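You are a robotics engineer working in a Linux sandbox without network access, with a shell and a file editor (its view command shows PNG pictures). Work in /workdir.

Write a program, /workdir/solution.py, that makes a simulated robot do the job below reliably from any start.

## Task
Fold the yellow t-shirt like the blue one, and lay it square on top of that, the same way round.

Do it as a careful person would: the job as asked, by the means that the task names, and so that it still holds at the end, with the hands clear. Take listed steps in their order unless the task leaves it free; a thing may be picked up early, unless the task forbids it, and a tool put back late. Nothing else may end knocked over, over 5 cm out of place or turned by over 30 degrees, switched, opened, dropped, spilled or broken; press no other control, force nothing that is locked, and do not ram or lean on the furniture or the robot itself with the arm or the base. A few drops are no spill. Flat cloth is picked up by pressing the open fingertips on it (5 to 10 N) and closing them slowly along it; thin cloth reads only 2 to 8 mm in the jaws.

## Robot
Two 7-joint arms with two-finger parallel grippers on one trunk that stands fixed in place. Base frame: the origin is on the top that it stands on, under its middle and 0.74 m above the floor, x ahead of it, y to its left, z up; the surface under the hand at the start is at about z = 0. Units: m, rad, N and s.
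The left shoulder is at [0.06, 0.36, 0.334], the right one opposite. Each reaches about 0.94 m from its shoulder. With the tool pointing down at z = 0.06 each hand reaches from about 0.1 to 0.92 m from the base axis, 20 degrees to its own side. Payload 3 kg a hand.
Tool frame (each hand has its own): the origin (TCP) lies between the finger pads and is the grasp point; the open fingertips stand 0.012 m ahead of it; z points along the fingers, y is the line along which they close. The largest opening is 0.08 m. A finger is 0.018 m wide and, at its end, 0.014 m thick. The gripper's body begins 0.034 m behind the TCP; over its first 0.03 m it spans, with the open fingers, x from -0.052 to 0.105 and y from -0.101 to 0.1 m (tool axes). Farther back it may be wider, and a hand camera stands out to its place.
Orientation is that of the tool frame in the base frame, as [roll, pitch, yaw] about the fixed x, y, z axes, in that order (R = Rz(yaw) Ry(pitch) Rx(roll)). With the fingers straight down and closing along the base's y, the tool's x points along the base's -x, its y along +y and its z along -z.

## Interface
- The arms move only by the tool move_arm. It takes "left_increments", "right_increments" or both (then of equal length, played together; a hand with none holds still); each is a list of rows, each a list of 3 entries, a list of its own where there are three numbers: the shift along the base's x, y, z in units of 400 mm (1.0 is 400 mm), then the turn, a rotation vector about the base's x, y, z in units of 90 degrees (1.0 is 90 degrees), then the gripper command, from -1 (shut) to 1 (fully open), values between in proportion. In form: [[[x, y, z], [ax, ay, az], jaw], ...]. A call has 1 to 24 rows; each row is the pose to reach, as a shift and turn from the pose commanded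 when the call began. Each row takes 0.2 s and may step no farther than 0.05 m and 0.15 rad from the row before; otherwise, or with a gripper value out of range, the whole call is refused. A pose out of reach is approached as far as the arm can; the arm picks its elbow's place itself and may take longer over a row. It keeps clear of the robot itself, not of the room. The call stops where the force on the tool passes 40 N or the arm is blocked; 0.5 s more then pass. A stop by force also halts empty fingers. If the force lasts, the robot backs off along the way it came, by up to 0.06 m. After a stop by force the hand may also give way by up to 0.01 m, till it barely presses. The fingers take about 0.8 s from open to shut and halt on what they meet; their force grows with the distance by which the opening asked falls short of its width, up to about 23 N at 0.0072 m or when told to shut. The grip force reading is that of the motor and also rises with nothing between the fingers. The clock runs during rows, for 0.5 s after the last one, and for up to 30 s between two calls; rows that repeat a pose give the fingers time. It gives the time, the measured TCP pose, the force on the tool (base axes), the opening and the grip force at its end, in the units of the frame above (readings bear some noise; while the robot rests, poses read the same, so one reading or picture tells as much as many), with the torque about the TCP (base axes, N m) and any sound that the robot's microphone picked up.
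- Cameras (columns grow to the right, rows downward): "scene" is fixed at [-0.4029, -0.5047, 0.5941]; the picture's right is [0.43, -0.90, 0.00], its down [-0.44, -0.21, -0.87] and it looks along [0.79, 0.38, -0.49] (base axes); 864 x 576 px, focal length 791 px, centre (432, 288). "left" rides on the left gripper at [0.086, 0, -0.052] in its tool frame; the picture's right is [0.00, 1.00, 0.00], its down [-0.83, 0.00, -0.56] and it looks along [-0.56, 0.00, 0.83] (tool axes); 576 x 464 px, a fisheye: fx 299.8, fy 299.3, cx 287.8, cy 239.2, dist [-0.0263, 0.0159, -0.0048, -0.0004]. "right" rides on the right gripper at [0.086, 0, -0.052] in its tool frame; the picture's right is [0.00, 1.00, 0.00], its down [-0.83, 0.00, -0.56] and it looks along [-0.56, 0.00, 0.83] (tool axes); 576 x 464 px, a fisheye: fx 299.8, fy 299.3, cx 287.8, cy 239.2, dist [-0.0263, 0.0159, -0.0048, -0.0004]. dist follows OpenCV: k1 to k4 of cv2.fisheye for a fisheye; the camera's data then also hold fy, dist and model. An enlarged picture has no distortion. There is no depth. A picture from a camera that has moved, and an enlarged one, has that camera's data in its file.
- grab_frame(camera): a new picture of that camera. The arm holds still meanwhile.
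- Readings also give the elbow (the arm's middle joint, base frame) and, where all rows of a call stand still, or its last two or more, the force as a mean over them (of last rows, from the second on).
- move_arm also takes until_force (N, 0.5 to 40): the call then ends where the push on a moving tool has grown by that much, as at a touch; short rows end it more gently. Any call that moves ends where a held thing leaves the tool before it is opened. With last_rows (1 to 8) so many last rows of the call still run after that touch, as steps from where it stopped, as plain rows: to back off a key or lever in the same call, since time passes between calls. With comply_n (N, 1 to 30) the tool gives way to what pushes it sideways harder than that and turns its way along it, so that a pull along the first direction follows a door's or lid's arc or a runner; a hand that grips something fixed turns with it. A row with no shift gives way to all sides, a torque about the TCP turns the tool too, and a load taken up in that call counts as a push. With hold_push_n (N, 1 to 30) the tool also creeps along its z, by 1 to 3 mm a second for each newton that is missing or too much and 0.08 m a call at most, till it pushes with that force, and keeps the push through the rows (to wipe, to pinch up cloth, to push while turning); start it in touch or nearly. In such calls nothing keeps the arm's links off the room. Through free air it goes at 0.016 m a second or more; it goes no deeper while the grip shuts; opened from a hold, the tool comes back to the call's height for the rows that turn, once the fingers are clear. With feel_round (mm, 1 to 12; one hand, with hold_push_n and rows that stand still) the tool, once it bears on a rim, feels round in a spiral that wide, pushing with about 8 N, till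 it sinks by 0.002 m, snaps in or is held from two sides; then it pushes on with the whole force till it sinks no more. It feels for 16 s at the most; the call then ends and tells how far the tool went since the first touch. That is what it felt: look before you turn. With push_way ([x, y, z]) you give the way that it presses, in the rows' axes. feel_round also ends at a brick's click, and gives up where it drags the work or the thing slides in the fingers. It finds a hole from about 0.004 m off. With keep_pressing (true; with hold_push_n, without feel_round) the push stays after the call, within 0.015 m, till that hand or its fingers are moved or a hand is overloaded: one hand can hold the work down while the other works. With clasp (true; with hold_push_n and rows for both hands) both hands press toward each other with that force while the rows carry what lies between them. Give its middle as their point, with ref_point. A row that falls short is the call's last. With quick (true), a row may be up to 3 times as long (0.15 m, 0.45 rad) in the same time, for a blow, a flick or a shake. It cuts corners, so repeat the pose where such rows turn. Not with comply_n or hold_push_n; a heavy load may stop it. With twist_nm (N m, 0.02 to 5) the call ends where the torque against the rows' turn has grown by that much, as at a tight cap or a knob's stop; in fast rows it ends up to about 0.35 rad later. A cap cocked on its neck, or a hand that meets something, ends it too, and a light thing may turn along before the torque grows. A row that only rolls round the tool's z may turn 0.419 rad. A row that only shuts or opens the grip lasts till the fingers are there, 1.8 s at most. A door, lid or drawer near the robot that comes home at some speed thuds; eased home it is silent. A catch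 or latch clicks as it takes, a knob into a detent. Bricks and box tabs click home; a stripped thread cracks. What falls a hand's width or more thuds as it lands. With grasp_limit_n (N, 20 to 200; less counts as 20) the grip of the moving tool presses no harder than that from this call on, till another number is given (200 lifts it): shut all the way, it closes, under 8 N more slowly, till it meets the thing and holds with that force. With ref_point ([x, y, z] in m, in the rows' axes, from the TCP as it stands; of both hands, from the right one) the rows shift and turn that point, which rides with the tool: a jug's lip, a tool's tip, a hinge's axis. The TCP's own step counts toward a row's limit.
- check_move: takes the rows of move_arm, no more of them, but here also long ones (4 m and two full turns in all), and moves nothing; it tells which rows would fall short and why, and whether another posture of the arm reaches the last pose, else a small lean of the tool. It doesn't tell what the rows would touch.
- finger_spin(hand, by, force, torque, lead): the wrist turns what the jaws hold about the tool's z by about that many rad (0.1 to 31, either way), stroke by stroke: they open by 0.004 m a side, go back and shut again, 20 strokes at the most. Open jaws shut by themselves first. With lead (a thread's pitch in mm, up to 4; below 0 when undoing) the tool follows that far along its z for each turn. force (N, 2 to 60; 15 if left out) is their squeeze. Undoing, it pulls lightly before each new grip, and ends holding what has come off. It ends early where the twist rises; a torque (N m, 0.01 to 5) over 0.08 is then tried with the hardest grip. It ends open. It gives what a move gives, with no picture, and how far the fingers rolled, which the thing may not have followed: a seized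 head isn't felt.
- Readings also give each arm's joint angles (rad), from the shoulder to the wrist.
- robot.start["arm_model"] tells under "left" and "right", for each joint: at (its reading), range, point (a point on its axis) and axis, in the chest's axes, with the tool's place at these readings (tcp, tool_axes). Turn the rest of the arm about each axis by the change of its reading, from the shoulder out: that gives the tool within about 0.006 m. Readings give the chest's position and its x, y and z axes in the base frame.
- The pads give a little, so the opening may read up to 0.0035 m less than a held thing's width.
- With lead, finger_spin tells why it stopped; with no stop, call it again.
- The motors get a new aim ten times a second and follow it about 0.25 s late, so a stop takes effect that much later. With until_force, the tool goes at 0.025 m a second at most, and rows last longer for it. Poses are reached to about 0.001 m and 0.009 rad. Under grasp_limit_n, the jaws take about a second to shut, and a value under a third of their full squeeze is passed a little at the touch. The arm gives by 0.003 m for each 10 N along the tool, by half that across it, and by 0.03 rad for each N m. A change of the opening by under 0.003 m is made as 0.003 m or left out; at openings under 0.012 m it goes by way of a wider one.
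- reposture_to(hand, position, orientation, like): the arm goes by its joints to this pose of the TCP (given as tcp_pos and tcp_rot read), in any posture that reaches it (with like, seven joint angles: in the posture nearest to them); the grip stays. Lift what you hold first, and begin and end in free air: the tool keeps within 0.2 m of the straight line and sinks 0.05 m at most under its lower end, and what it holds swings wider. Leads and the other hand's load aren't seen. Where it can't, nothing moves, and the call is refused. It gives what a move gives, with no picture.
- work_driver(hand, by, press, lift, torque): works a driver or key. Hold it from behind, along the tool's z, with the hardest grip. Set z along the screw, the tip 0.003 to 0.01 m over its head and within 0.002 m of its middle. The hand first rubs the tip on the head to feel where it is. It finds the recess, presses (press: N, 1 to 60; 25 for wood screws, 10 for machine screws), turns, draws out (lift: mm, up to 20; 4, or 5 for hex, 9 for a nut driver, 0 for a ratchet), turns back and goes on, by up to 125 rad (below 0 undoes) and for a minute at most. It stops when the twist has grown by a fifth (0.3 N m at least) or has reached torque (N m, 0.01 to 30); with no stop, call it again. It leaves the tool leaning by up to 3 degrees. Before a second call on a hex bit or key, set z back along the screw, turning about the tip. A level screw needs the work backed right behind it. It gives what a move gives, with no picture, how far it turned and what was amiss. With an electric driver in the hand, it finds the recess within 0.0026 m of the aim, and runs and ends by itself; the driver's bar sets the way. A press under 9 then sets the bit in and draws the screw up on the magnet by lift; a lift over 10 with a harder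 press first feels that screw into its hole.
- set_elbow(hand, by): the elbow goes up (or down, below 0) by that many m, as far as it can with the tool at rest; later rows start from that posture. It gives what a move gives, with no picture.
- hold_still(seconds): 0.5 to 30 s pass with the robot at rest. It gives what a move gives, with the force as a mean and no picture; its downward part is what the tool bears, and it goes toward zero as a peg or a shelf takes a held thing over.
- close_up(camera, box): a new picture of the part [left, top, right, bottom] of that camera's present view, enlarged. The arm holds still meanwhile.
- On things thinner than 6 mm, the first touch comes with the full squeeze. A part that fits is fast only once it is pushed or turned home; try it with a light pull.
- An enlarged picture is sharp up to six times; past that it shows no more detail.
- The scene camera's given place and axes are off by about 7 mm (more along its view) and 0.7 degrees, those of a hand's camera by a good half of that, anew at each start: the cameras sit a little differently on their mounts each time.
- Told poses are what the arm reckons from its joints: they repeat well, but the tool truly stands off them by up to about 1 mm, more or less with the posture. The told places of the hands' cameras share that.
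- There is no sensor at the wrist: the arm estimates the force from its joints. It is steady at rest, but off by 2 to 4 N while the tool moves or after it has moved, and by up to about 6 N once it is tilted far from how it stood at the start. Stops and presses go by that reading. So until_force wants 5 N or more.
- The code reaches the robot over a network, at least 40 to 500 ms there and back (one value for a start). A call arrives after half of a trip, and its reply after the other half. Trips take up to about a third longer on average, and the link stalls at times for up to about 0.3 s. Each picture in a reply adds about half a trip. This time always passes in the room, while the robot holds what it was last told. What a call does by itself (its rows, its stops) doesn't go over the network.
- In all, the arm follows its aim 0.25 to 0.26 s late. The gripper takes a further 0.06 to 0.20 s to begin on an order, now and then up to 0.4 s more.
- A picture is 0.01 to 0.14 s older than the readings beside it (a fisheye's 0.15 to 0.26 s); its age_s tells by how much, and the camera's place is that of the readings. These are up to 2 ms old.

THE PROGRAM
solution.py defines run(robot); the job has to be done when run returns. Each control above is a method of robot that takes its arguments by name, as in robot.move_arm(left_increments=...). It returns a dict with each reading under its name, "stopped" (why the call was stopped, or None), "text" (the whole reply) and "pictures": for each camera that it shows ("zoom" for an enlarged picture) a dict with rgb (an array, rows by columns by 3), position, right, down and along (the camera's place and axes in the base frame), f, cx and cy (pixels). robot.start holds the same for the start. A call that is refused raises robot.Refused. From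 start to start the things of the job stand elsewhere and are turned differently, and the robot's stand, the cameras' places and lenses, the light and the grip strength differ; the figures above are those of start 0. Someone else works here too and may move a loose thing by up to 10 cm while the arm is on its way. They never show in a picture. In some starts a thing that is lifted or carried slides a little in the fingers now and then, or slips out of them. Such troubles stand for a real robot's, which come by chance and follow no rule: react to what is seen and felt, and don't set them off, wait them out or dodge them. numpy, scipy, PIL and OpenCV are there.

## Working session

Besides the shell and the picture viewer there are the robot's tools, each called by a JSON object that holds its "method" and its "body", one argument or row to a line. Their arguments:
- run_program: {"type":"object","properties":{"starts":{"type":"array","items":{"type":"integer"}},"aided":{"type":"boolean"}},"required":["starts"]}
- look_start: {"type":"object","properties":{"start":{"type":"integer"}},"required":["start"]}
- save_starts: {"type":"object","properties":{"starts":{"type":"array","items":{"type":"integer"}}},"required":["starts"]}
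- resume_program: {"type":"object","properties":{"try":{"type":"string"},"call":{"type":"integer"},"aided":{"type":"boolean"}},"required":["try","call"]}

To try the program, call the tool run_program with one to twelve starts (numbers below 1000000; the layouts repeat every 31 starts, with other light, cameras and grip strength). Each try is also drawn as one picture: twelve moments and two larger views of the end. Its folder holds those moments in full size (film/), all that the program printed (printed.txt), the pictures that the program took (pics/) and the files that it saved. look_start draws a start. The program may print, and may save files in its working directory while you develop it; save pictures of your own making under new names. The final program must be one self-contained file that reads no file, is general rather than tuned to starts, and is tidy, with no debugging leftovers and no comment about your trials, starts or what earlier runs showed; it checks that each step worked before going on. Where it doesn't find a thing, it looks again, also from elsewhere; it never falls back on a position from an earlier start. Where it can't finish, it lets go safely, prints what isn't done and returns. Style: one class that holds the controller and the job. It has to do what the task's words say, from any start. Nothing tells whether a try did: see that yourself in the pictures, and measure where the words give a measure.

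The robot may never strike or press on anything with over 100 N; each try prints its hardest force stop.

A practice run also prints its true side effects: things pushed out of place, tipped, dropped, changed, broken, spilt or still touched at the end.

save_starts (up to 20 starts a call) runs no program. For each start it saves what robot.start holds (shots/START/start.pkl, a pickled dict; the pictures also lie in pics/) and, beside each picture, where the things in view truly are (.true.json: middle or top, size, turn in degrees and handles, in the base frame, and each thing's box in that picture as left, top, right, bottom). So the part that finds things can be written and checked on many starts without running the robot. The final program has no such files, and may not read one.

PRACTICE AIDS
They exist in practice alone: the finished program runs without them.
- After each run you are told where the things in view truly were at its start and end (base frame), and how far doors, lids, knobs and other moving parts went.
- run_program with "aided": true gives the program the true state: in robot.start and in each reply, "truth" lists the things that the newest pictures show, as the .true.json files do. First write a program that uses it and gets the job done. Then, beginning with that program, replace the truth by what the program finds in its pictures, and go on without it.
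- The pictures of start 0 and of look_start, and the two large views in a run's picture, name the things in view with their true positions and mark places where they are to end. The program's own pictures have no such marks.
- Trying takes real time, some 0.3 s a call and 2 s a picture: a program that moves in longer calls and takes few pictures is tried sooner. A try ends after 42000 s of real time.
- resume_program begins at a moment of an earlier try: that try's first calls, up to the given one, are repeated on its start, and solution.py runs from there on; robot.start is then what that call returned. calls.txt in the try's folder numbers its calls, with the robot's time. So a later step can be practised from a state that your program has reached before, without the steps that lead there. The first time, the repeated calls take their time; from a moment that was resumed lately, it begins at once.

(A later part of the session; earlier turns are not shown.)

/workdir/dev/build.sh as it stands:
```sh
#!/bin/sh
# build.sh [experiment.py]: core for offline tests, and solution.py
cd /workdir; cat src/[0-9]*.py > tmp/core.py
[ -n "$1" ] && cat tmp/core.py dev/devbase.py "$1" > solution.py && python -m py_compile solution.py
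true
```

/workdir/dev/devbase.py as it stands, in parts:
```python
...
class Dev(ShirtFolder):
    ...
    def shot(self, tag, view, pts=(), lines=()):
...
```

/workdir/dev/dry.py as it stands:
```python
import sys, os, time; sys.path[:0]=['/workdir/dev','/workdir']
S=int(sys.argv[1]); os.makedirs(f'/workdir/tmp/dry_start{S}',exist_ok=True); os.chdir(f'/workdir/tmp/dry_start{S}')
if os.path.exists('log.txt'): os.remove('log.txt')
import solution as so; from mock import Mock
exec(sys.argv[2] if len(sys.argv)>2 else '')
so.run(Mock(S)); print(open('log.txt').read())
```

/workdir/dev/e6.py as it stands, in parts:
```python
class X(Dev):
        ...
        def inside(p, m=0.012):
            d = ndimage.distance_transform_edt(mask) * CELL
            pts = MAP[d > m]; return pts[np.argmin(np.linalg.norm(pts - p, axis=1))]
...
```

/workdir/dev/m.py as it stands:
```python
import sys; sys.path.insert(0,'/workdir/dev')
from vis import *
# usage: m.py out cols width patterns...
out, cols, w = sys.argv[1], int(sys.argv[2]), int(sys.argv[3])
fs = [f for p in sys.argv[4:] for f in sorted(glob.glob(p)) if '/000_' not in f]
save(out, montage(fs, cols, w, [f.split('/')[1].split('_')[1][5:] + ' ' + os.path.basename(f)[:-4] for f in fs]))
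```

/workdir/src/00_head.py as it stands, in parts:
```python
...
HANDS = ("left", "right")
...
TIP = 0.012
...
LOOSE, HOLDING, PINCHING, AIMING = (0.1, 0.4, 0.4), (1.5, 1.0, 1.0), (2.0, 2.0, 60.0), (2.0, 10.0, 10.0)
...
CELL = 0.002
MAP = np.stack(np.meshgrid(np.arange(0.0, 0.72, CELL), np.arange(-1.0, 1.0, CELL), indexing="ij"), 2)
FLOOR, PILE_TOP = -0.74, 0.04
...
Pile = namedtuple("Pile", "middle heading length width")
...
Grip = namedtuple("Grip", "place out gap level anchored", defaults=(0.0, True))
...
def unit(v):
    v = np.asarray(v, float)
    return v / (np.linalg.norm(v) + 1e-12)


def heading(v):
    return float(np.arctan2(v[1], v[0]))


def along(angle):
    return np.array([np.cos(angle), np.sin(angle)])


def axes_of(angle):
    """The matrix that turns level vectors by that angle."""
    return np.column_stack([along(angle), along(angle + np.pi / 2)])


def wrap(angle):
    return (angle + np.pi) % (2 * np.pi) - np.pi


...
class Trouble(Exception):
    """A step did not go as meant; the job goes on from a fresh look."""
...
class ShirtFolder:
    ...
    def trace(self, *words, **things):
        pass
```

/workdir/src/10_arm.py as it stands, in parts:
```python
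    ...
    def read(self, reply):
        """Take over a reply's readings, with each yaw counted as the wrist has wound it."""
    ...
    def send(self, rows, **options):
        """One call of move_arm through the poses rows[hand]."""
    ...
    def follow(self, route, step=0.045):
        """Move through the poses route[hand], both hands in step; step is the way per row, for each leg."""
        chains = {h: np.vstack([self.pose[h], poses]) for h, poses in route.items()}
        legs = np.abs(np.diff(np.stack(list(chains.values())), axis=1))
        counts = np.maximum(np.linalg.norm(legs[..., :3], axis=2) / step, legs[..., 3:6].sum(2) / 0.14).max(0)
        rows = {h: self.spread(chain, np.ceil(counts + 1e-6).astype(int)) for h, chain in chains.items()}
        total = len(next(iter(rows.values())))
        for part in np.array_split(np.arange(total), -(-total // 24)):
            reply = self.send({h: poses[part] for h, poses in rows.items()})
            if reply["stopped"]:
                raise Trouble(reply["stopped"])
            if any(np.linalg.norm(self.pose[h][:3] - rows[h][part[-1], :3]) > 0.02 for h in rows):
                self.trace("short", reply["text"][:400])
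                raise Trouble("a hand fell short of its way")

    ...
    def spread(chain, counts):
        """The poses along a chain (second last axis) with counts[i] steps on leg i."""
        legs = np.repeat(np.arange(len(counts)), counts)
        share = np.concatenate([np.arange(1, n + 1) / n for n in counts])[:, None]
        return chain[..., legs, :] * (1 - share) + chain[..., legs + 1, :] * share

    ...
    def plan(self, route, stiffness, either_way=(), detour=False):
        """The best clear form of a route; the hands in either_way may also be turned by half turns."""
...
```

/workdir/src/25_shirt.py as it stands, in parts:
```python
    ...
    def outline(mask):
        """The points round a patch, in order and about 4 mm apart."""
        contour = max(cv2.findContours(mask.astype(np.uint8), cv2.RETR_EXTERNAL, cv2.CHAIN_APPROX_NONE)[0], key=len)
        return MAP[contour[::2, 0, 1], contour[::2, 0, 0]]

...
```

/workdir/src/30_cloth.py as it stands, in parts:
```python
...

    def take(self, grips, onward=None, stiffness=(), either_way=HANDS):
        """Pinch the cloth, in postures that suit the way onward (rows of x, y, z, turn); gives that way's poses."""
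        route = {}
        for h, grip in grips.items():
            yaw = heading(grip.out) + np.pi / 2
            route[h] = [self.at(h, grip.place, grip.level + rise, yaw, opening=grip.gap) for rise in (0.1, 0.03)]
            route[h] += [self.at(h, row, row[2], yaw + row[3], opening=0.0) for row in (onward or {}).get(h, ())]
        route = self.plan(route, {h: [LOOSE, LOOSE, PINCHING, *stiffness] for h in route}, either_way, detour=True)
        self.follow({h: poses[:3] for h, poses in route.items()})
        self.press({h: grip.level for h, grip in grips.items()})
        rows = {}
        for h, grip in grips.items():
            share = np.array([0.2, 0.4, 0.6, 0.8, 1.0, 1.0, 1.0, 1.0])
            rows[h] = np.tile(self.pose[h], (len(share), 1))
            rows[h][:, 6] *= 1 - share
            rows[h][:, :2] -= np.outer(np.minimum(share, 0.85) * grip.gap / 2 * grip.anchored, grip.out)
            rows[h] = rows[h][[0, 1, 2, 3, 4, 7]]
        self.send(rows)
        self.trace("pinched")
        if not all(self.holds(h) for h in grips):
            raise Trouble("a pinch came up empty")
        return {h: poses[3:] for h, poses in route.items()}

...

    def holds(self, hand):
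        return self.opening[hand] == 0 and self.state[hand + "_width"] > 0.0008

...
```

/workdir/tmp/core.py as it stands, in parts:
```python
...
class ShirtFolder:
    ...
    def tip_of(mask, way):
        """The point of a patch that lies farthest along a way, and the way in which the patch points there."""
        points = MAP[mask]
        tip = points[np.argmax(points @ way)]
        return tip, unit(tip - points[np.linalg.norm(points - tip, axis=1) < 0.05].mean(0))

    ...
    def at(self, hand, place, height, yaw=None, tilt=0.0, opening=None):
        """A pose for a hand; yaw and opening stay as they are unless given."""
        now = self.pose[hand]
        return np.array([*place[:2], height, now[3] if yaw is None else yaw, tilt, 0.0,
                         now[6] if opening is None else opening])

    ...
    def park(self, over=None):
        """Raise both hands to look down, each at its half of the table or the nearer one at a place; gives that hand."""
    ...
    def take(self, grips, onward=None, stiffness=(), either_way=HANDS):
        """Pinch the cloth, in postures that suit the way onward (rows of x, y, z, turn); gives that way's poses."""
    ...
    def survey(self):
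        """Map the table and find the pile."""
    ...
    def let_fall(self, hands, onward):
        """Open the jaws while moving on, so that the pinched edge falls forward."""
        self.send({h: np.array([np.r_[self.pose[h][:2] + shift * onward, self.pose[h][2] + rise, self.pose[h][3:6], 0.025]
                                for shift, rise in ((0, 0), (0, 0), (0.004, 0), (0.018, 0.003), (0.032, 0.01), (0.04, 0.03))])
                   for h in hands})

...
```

View /workdir/tmp/a.png

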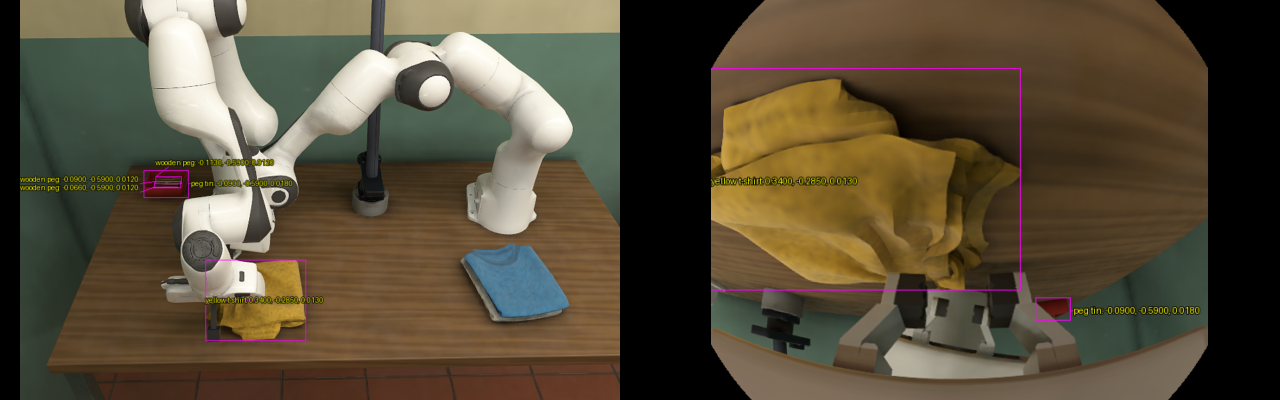

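```bash
cd /workdir && cat > dev/e9.py <<'EOF'


class X(Dev):
    def packet(self, tag, height=0.012, way=(0, 1)):
        pic, mask = self.look(height)
        pts = MAP[ndimage.binary_opening(mask, iterations=4)]
        angle = np.radians(cv2.minAreaRect(pts.astype(np.float32))[2])
        e = max((along(angle + k * np.pi / 2) for k in range(4)), key=lambda w: w @ way)
        ac = e[::-1] * [-1, 1]
        d, s = pts @ e, pts @ ac
        front = np.percentile(d, 99.5)
        sides = np.percentile(s[np.abs(d - front + 0.05) < 0.015], [1, 99])
        self.shot(tag, self.view)
        self.trace(tag, front=front, back=np.percentile(d, 0.5), sides=sides, e=e)
        return mask, e, ac, front, sides

    def drag(self, h, grip, way, step=0.025, fall=None):
        route = self.take({h: grip}, {h: way}, [HOLDING] * len(way))
        self.follow(route, step)
        self.let_fall([h], grip.out if fall is None else fall)

    def job(self):
        run = int(os.getcwd().split('/')[-1][:3]) if '/runs/' in os.getcwd() else RUN
        if self.pose['left'][2] < 0.2:
            self.follow({'left': np.array([self.at('left', (0.25, -0.25), 0.12), self.at('left', (0.3, -0.05), 0.25)]),
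                         'right': np.array([np.r_[0.43, -0.38, 0.14, self.pose['right'][3:]], np.r_[0.45, -0.38, 0.25, self.pose['right'][3:]]])})
        self.survey()
        mask, e, ac, front, sides = self.packet('start')
        pile = self.pile
        p = (front - 0.008) * e + sides.mean() * ac
        Y = np.array([0, 1.0])
        if run % 3 == 1:
            self.drag('right', Grip(p, e, 0.04, 0.003), [(*(p + 0.02 * e), 0.022, 0), (0.33, 0.08, 0.022, 0)])
            self.shirt_at = np.array([0.33, 0.0])
            mask, e, ac, front, sides = self.packet('slid')
            p = (front - 0.008) * e + sides.mean() * ac
            self.drag('left', Grip(p, e, 0.04, 0.003), [(*(p + 0.02 * e), 0.06, 0), (0.33, 0.2, 0.085, 0), (0.325, 0.3, 0.075, 0), (0.32, 0.39, 0.066, 0)])
        elif run % 3 == 2:
            self.drag('right', Grip(p, e, 0.04, 0.003), [(*(p + 0.02 * e), 0.022, 0), (0.33, 0.16, 0.022, 0)])
            self.shirt_at = np.array([0.33, 0.08])
            for h, k, goal in (('left', -1, (0.385, 0.26)), ('right', 1, (0.245, 0.26))):
                mask, e, ac, front, sides = self.packet('slid')
                tip = self.tip_of(mask, e + k * ac)[0]
                c = tip - 0.006 * e - k * 0.02 * ac
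                self.drag(h, Grip(c, e, 0.04, 0.003), [(*c, 0.07, 0), (*(c + goal) / 2, 0.09, 0), (*goal, 0.08, 0), (*goal, 0.064, 0)])
            self.shirt_at = np.array([0.33, 0.18])
            mask, e, ac, front, sides = self.packet('up', 0.05)
            p = (front - 0.008) * e + sides.mean() * ac
            self.drag('left', Grip(p, e, 0.04, 0.043), [(*(p + 0.02 * e), 0.066, 0), (0.32, 0.39, 0.066, 0)])
        else:
            tip = self.tip_of(mask, e + ac)[0]
            out = unit(e + ac)
            c = tip - 0.014 * out
            self.drag('right', Grip(c, out, 0.04, 0.003), [(*(c + 0.02 * out), 0.022, 0), (0.33, -0.1, 0.022, -0.3), (0.33, 0.12, 0.022, -0.78)], fall=Y)
            self.shirt_at = np.array([0.33, 0.0])
            mask, e, ac, front, sides = self.packet('slid')
            c = self.tip_of(mask, Y)[0] - 0.014 * Y
            self.drag('left', Grip(c, Y, 0.04, 0.003), [(*(c + 0.02 * Y), 0.05, 0), (0.33, 0.21, 0.075, 0), (0.325, 0.3, 0.07, 0), (0.32, 0.42, 0.066, 0)])
        self.shirt_at = pile.middle
        self.packet('final', 0.055)


def run(robot):
    x = X(robot)
    try:
        x.job()
    except Trouble as e:
        x.trace('state', 'TROUBLE', e)
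        print('trouble', e)
EOF
cat > dev/synth2.py <<'EOF'
import numpy as np, cv2
def install(so, half=(.092,.107)):
    X = so.X; MAP, CELL = so.MAP, so.CELL
    def look(self, height=0):
        if not hasattr(self,'seen'): self.seen=1; self.shirt_at=np.array(getattr(so,'AT',[.34,-.285]))
        self.park(self.shirt_at)
        m = (np.abs(MAP - self.shirt_at) < half).all(2)
        self.view = np.dstack([m * 200, m * 160, m * 0]).astype(np.uint8); self.shot_y = self.shirt_at[1]
        return None, m
    X.look = look
EOF
sed -i 's/self.trace("short", reply\["text"\]\[:400\])/self.trace("short", [line for line in reply["text"].splitlines() if "reach" in line])/' src/10_arm.py
dev/build.sh dev/e9.py && for r in 1 2 3; do echo == $r; timeout 250 python dev/dry.py 17 "import synth2; so.RUN=$r; synth2.install(so)" 2>&1 | grep -e TROUBLE -e faults -e 'plan cost=[1-9]' -e Error -e File -e final | cut -c1-200; done
```

```text
== 1
  46.2     1 final front=0.414 back=0.202 sides=[-0.406 -0.224] e=[0. 1.]
== 2
  88.2     1 final front=0.414 back=0.202 sides=[-0.406 -0.224] e=[0. 1.]
== 3
  57.2     1 final front=0.414 back=0.202 sides=[-0.406 -0.224] e=[0. 1.]
```

{"method": "resume_program", "body": {
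  "try": "014_start17",
  "call": 113,
  "aided": true
}}

```text
start 17: the program ran to its end; ended at 355 s after 30 calls; force stops 0; side effects: none; picture: runs/016_start17/film.png
truly, at the start (base frame, m): yellow t-shirt middle [0.283, -0.086, 0.022], its own corners (two of the hem, then the upper outer ends) [[0.33, -0.056, 0.003], [0.28, -0.092, 0.002], [0.242, -0.029, 0.001], [0.342, -0.194, 0.002]], the middle of its top edge [0.242, -0.127, 0.002], 22% lying open; folded blue t-shirt middle [0.31, 0.314, 0.031], turned 100.0 degrees; folded white t-shirt middle [0.3, 0.302, 0.01], turned 98.0 degrees
truly, at the end (base frame, m): yellow t-shirt middle [0.324, 0.307, 0.05], its own corners (two of the hem, then the upper outer ends) [[0.257, 0.197, 0.042], [0.392, 0.233, 0.05], [0.423, 0.253, 0.016], [0.365, 0.318, 0.05]], the middle of its top edge [0.335, 0.211, 0.002], 27% lying open
```

{"method": "resume_program", "body": {
  "try": "014_start17",
  "call": 113,
  "aided": true
}}

```text
start 17: the program ran to its end; ended at 358 s after 30 calls; force stops 1, the hardest at 91 N; side effects: sh pile is still touched; sh tee is still touched; picture: runs/017_start17/film.png
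truly, at the start (base frame, m): yellow t-shirt middle [0.283, -0.086, 0.022], its own corners (two of the hem, then the upper outer ends) [[0.33, -0.056, 0.003], [0.28, -0.092, 0.002], [0.242, -0.029, 0.001], [0.342, -0.194, 0.002]], the middle of its top edge [0.242, -0.127, 0.002], 22% lying open; folded blue t-shirt middle [0.31, 0.314, 0.031], turned 100.0 degrees; folded white t-shirt middle [0.3, 0.302, 0.01], turned 98.0 degrees
truly, at the end (base frame, m): yellow t-shirt middle [0.353, 0.169, 0.02], its own corners (two of the hem, then the upper outer ends) [[0.307, 0.074, 0.03], [0.454, 0.136, 0.023], [0.462, 0.153, 0.003], [0.394, 0.186, 0.007]], the middle of its top edge [0.395, 0.066, 0.002], 28% lying open; folded white t-shirt middle [0.301, 0.304, 0.01], turned 97.0 degrees; folded blue t-shirt middle [0.309, 0.322, 0.03], turned 100.0 degrees
trouble stopped in row 16 (right hand): the force on the tool passed its limit at 91 N (the readings are from after the stop); the commanded pose is now the measured one
```

{"method": "resume_program", "body": {
  "try": "014_start17",
  "call": 113,
  "aided": true
}}

```text
start 17: the program ran to its end; ended at 359 s after 29 calls; force stops 0; side effects: none; picture: runs/018_start17/film.png
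truly, at the start (base frame, m): yellow t-shirt middle [0.283, -0.086, 0.022], its own corners (two of the hem, then the upper outer ends) [[0.33, -0.056, 0.003], [0.28, -0.092, 0.002], [0.242, -0.029, 0.001], [0.342, -0.194, 0.002]], the middle of its top edge [0.242, -0.127, 0.002], 22% lying open; folded blue t-shirt middle [0.31, 0.314, 0.031], turned 100.0 degrees; folded white t-shirt middle [0.3, 0.302, 0.01], turned 98.0 degrees
truly, at the end (base frame, m): yellow t-shirt middle [0.344, 0.312, 0.046], its own corners (two of the hem, then the upper outer ends) [[0.21, 0.299, 0.057], [0.359, 0.207, 0.026], [0.411, 0.201, 0.001], [0.383, 0.281, 0.049]], the middle of its top edge [0.284, 0.217, 0.032], 31% lying open
```

```bash
cd /workdir; ls -la --time-style=full-iso runs/01[678]_*/log.txt | cut -c30-; for r in 016_start17 017_start17 018_start17; do echo == $r; grep -e pinched -e STOP -e TROUBLE -e front= runs/$r/log.txt | sed -e 's/q=\[[^]]*\]//g' | cut -c1-280; done; python dev/m.py tmp/a.png 3 500 'runs/016_start17/v*.png' 'runs/017_start17/v*.png' 'runs/018_start17/v*.png'
```

```text
 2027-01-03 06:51:05.506907719 +0000 runs/016_start17/log.txt
 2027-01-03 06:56:33.445520556 +0000 runs/017_start17/log.txt
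 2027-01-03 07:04:07.962936317 +0000 runs/018_start17/log.txt
== 016_start17
 303.9    15 start front=-0.196 back=-0.404 sides=[-0.434 -0.23 ] e=[-0.015  1.   ]
 314.7    74 pinched l:[0.381 0.34  0.52  0.001 0.348 0.007] F[0.9, -0.3, -0.8] w=0.0799  r:[ 0.337 -0.215  0.018  0.016  0.068  0.002] F[0.2, 2.5, 5.7] w=0.0074 
 328.4   139 slid front=0.101 back=-0.113 sides=[-0.429 -0.231] e=[0.019 1.   ]
 343.6   255 pinched l:[ 0.333  0.07   0.018 -0.018 -0.003 -0.001] F[-0.7, 3.5, 4.7] w=0.0085  r:[ 0.38  -0.419  0.521  0.002  0.349 -0.004] F[0.4, -0.4, 0.7] w=0.0799 
 353.5   334 final front=0.363 back=0.165 sides=[-0.44  -0.259] e=[-0.105  0.995]
== 017_start17
 303.9    17 start front=-0.201 back=-0.407 sides=[-0.431 -0.228] e=[-0.026  1.   ]
 315.1    74 pinched l:[ 0.38   0.34   0.521 -0.001  0.346  0.008] F[0.3, 0.1, -1.1] w=0.0799  r:[ 0.336 -0.217  0.018  0.031  0.066 -0.001] F[-1.0, 1.4, 7.6] w=0.0045 
 328.9   148 slid front=0.19 back=-0.025 sides=[-0.425 -0.228] e=[0.038 0.999]
 337.1   192 pinched l:[ 0.404  0.155  0.021 -0.03   0.002 -0.004] F[-0.5, 3.3, 7.3] w=0.0067  r:[ 0.38  -0.34   0.52  -0.001  0.347 -0.001] F[-1.8, -0.3, -0.1] w=0.0799 
 347.9   262 slid front=0.116 back=-0.101 sides=[-0.487 -0.286] e=[-0.386  0.923]
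 358.0   273 STOP stopped in row 16 (right hand): the force on the tool passed its limit at 91 N (the readings are from after the stop); the commanded pose is
 358.0   273 state TROUBLE stopped in row 16 (right hand): the force on the tool passed its limit at 91 N (the readings are from after the stop); the commanded pose is now the measured one l:[0.365 0.071 0.52  0.005 0.346 0.004] F[0.6, -0.3, -1.1] w=0.0799  r:[ 0.255  0.201  0.05
== 018_start17
 304.0    16 start front=-0.201 back=-0.407 sides=[-0.431 -0.228] e=[-0.026  1.   ]
 318.5    64 pinched l:[ 0.38   0.34   0.52  -0.001  0.353  0.008] F[1.2, 0.7, -0.2] w=0.0799  r:[ 0.253 -0.234  0.022  3.938 -0.44   0.004] F[-3.3, 2.4, 12.3] w=0.0034 
 338.9   152 slid front=-0.133 back=-0.356 sides=[-0.356 -0.151] e=[-0.707  0.707]
 347.3   201 pinched l:[0.346 0.113 0.021 0.002 0.012 0.002] F[1.2, 2.8, 7.3] w=0.005  r:[ 0.38  -0.42   0.52  -0.002  0.345 -0.001] F[-0.1, 0.4, -0.1] w=0.0781 
 357.8   285 final front=0.545 back=0.338 sides=[-0.169  0.033] e=[0.625 0.781]
```

View /workdir/tmp/a.png

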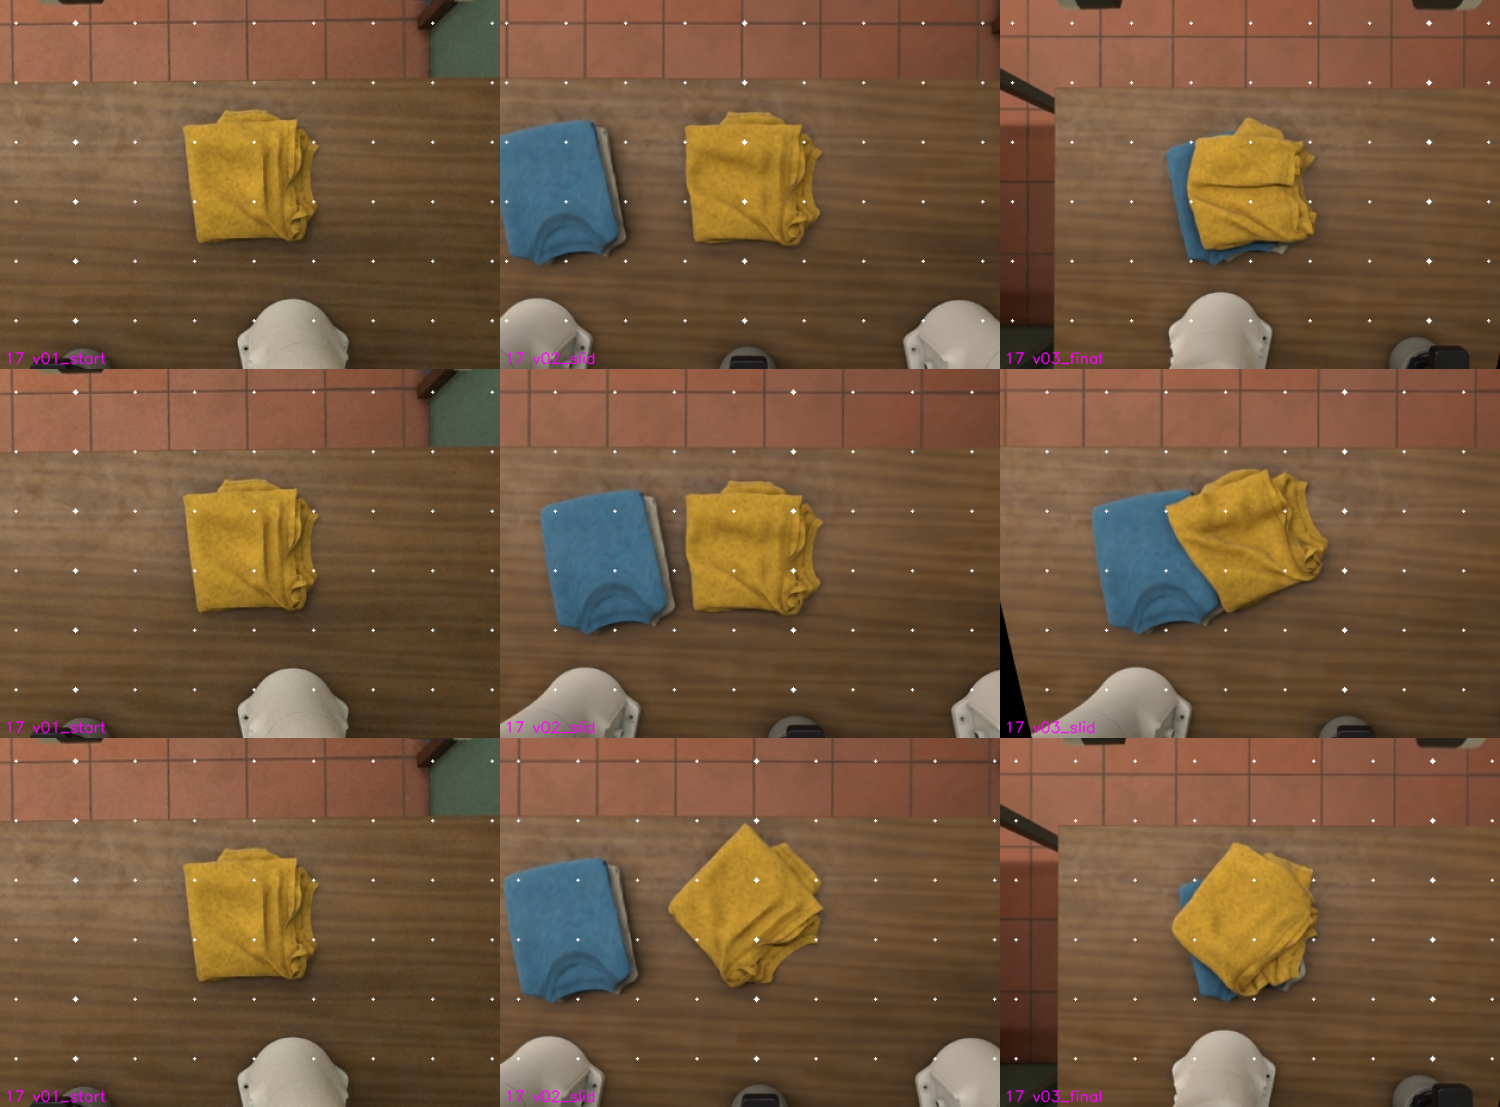

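```bash
cd /workdir
python - <<'EOF'
s=open('src/30_cloth.py').read()
old=s[s.index("    def take(self"):s.index("    def holds(self")]
new='''    def approach(self, grips, onward=None, stiffness=(), either_way=HANDS, shut=True):
        """A route to the grips in postures that suit the way onward, whose rows are x, y, z and turn."""
        route = {}
        for h, grip in grips.items():
            yaw = heading(grip.out) + np.pi / 2
            route[h] = [self.at(h, grip.place, height, yaw, opening=grip.gap)
                        for height in (max(grip.level, PILE_TOP) + 0.05, grip.level + TIP + 0.004)]
            route[h] += [self.at(h, row, row[2], yaw + row[3], opening=0.0 if shut else grip.gap)
                         for row in (onward or {}).get(h, ())]
        return self.plan(route, {h: [LOOSE, HOLDING, PINCHING, *stiffness] for h in route}, either_way, detour=True)

    def press(self, route, push=7.0):
        """Go down an approach, and lower the open fingertips till they bear on the cloth."""
        self.follow({h: poses[:2] for h, poses in route.items()})
        idle = {h: self.state[h + "_ft_force"][2] for h in route}
        shares = np.linspace(0, 1, 7)[1:, None]
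        goals = {h: poses[2] + [0, 0, 0.002, 0, 0, 0, 0] for h, poses in route.items()}
        touched = self.send({h: self.pose[h] + shares * (goals[h] - self.pose[h]) for h in route}, until_force=8)["stopped"]
        if max(self.pose[h][2] - goals[h][2] for h in route) > 0.016:
            raise Trouble("something stands under a hand")
        drops = {h: 0.001 if touched else 0.0048 for h in route}
        for _ in range(8):
            self.send({h: self.pose[h] - np.outer([0.6, 1.0], [0, 0, drop, 0, 0, 0, 0]) for h, drop in drops.items()})
            pushes = {h: self.state[h + "_ft_force"][2] - idle[h] for h in route}
            self.trace("press", z=np.array([self.pose[h][2] for h in route]) * 1000, push=np.array(list(pushes.values())))
            drops = {h: np.clip((push - now) * 0.0003, -0.003, 0.003) for h, now in pushes.items()
                     if not 0.7 * push <= now <= 1.6 * push}
            if not drops:
                return

    def take(self, grips, onward=None, stiffness=(), either_way=HANDS):
        """Pinch the cloth; gives the poses of the way onward."""
        route = self.approach(grips, onward, stiffness, either_way)
        self.press(route)
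        rows, share = {}, np.array([0.2, 0.4, 0.6, 0.8, 1.0, 1.0])
        for h, grip in grips.items():
            rows[h] = np.tile(self.pose[h], (len(share), 1))
            rows[h][:, 6] *= 1 - share
            rows[h][:, :2] -= np.outer(np.minimum(share, 0.85) * (grip.gap / 2 if grip.anchored else 0.003), grip.out)
        self.send(rows)
        self.trace("pinched")
        if not all(self.holds(h) for h in grips):
            raise Trouble("a pinch came up empty")
        return {h: poses[3:] for h, poses in route.items()}

'''
s=s.replace(old,new)
open('src/30_cloth.py','w').write(s)
s=open('src/25_shirt.py').read()
s+='''
    def fit_packet(self, mask, collar):
        """The rectangle that best matches the folded shirt, whose collar end has about that heading."""
        rim = self.outline(mask)
        angle = np.radians(cv2.minAreaRect(rim.astype(np.float32))[2])
        angle = collar + (angle - collar + np.pi / 4) % (np.pi / 2) - np.pi / 4
        spans = np.ptp(np.percentile(MAP[mask] @ axes_of(angle), [2, 98], axis=0), axis=0)
        fit = least_squares(lambda v: self.beyond(Pile(v[:2], *v[2:]), rim), np.r_[MAP[mask].mean(0), angle, spans],
                            loss="soft_l1", f_scale=0.003, x_scale=[1, 1, 10, 1, 1])
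        return Pile(fit.x[:2], *fit.x[2:])

    @staticmethod
    def beyond(box, points):
        """How far points lie outside a rectangle; below zero inside."""
        return (np.abs((points - box.middle) @ axes_of(box.heading)) - [box.length / 2, box.width / 2]).max(-1)

    @staticmethod
    def rim_of(box):
        """The corners and the sides' middles of a rectangle, in order."""
        shares = np.array([[1, 1], [0, 1], [-1, 1], [-1, 0], [-1, -1], [0, -1], [1, -1], [1, 0]]) / 2
        return box.middle + shares * [box.length, box.width] @ axes_of(box.heading).T
'''
open('src/25_shirt.py','w').write(s)
EOF
cat > dev/e10.py <<'EOF'


class X(Dev):
    def packet(self, tag, collar, height=0.012):
        pic, mask = self.look(height)
        box = self.fit_packet(mask, collar)
        self.trace(tag, middle=box.middle, heading=box.heading, size=np.array(box[2:]), lines=[self.rim_of(box), self.rim_of(self.pile)])
        return box, mask

    def pull(self, h, box, goal, level, lift):
        d = unit(goal - box.middle)
        local = d @ axes_of(box.heading)
        reach = np.min(np.array(box[2:]) / 2 / (np.abs(local) + 1e-6))
        p = box.middle + (reach - 0.008) * d
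        dist = np.linalg.norm(goal - box.middle)
        held = p - 0.017 * d
        way = [(*(held + 0.012 * d), lift, 0), (*(held + 0.5 * dist * d), lift, 0), (*(held + (dist + 0.005) * d), 0.06, 0)]
        route = self.take({h: Grip(p, d, 0.04, level)}, {h: way}, [HOLDING] * 3)
        self.follow(route, 0.02)
        self.let_fall([h], d)
        self.shirt_at = goal

    def job(self):
        run = int(os.getcwd().split('/')[-1][:3]) if '/runs/' in os.getcwd() else RUN
        if self.pose['left'][2] < 0.2:
            self.follow({'left': np.array([self.at('left', (0.25, -0.25), 0.12), self.at('left', (0.3, -0.05), 0.25)]),
                         'right': np.array([np.r_[0.43, -0.38, 0.14, self.pose['right'][3:]], np.r_[0.45, -0.38, 0.25, self.pose['right'][3:]]])})
        self.survey()
        pile = self.pile
        box, mask = self.packet('start', -np.pi / 2)
        A = axes_of(pile.heading)
        stage = pile.middle + A @ ([0.11, 0.235] if run % 2 else [0.03, 0.235])
        turn = wrap(pile.heading - box.heading)
        way = [(0.33, -0.15, 0.017, turn / 2), (0.3, -0.02, 0.017, turn), (*stage, 0.017, turn)]
        h = 'right'
        route = self.approach({h: Grip(box.middle, along(box.heading), 0.08, 0.003)}, {h: way}, [PINCHING] * 3, shut=False)
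        self.press(route, 4.0 if run % 2 else 7.0)
        poses = route[h][3:]; poses[:, 2] = self.pose[h][2]
        chain = self.spread(np.vstack([self.pose[h], poses]), [10, 9, 5])
        self.send({h: chain}); self.trace('state')
        self.shirt_at = stage
        box, mask = self.packet('staged', pile.heading)
        if abs(wrap(box.heading - pile.heading)) > 0.3 or np.linalg.norm(box.middle - stage) > 0.05:
            return
        self.pull('left', box, pile.middle + A @ [0.03, 0], 0.004, 0.06)
        box, mask = self.packet('up', pile.heading, 0.052)
        self.pull('left', box, pile.middle, 0.046, 0.062)
        box, mask = self.packet('final', pile.heading, 0.052)


def run(robot):
    x = X(robot)
    try:
        x.job()
    except Trouble as e:
        x.trace('state', 'TROUBLE', e)
        print('trouble', e)
EOF
dev/build.sh dev/e10.py && for r in 1 2; do echo == $r; timeout 250 python dev/dry.py 17 "import synth2; so.RUN=$r; synth2.install(so)" 2>&1 | grep -e TROUBLE -e faults -e 'plan cost=[1-9]' -e Error -e File -e final -e staged -e press | cut -c1-200; done
```

```text
== 1
  15.2     0 press z=[16.2] push=[5.4]
  27.4     1 staged middle=[0.251 0.056] heading=-3.142 size=[0.182 0.212]
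  33.3     1 press z=[17.2] push=[2.4]
  34.4     1 press z=[15.82] push=[6.54]
  45.6     1   faults [(2, 'l.joint', 0.015), (3, 'l.joint', 0.013)] {'left': [[0.45, 0.29, 0.31, 0.84, 0.16, 0.07], [0.39, 0.32, 0.06, 1.73, -0.01, 0.07]]}
  52.3     1 press z=[59.2] push=[0]
  53.4     1 press z=[57.1] push=[0]
  54.5     1 press z=[55.] push=[0]
  55.6     1 press z=[52.9] push=[0]
  56.7     1 press z=[50.8] push=[0]
  57.8     1 press z=[48.7] push=[0]
  58.9     1 press z=[46.6] push=[0]
  60.0     1 press z=[44.5] push=[0]
  68.6     1 final middle=[0.315 0.308] heading=-3.142 size=[0.182 0.212]
== 2
  15.2     0 press z=[16.2] push=[5.4]
  27.8     1 staged middle=[0.329 0.07 ] heading=-3.142 size=[0.182 0.212]
  37.4     1 press z=[17.2] push=[2.4]
  38.5     1 press z=[15.82] push=[6.54]
  60.7     1 press z=[59.2] push=[0]
  61.8     1 press z=[57.1] push=[0]
  62.9     1 press z=[55.] push=[0]
  64.0     1 press z=[52.9] push=[0]
  65.1     1 press z=[50.8] push=[0]
  66.2     1 press z=[48.7] push=[0]
  67.3     1 press z=[46.6] push=[0]
  68.4     1 press z=[44.5] push=[0]
  77.4     1 final middle=[0.315 0.308] heading=-3.142 size=[0.182 0.212]
```

```bash
cd /workdir && ls && ls src dev runs && wc -l src/* dev/*.py
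```

```text
__pycache__
dev
pics
runs
shots
solution.py
src
start0
tmp
dev:
base.py
build.sh
devbase.py
dry.py
e1.py
e10.py
e2.py
e3.py
e4.py
e5.py
e6.py
e7.py
e8.py
e9.py
kin.py
m.py
mock.py
synth.py
synth2.py
vis.py

runs:
002_start1
004_start7
005_start0
005_start1
005_start10
005_start11
005_start2
005_start3
005_start4
005_start5
005_start6
005_start7
005_start8
005_start9
006_start12
006_start13
006_start14
006_start15
006_start16
006_start17
006_start18
006_start19
006_start20
006_start21
007_start22
007_start23
007_start24
007_start25
007_start26
007_start27
007_start28
007_start29
007_start30
008_start7
009_start16
009_start17
009_start18
009_start30
009_start5
009_start9
010_start16
010_start17
011_start16
011_start17
011_start18
011_start30
011_start5
011_start9
012_start16
012_start17
012_start28
012_start30
012_start5
012_start9
013_start16
014_start17
015_start5
016_start17
017_start17
018_start17

src:
00_head.py
10_arm.py
20_sight.py
25_shirt.py
30_cloth.py
40_job.py
  107 src/00_head.py
  182 src/10_arm.py
  105 src/20_sight.py
   97 src/25_shirt.py
  166 src/30_cloth.py
  244 src/40_job.py
  116 dev/base.py
   74 dev/devbase.py
    6 dev/dry.py
   23 dev/e1.py
   57 dev/e10.py
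    5 dev/e2.py
   21 dev/e3.py
   35 dev/e4.py
   29 dev/e5.py
  123 dev/e6.py
   42 dev/e7.py
   90 dev/e8.py
   69 dev/e9.py
   24 dev/kin.py
    6 dev/m.py
   44 dev/mock.py
   30 dev/synth.py
   10 dev/synth2.py
   49 dev/vis.py
 1754 total
```

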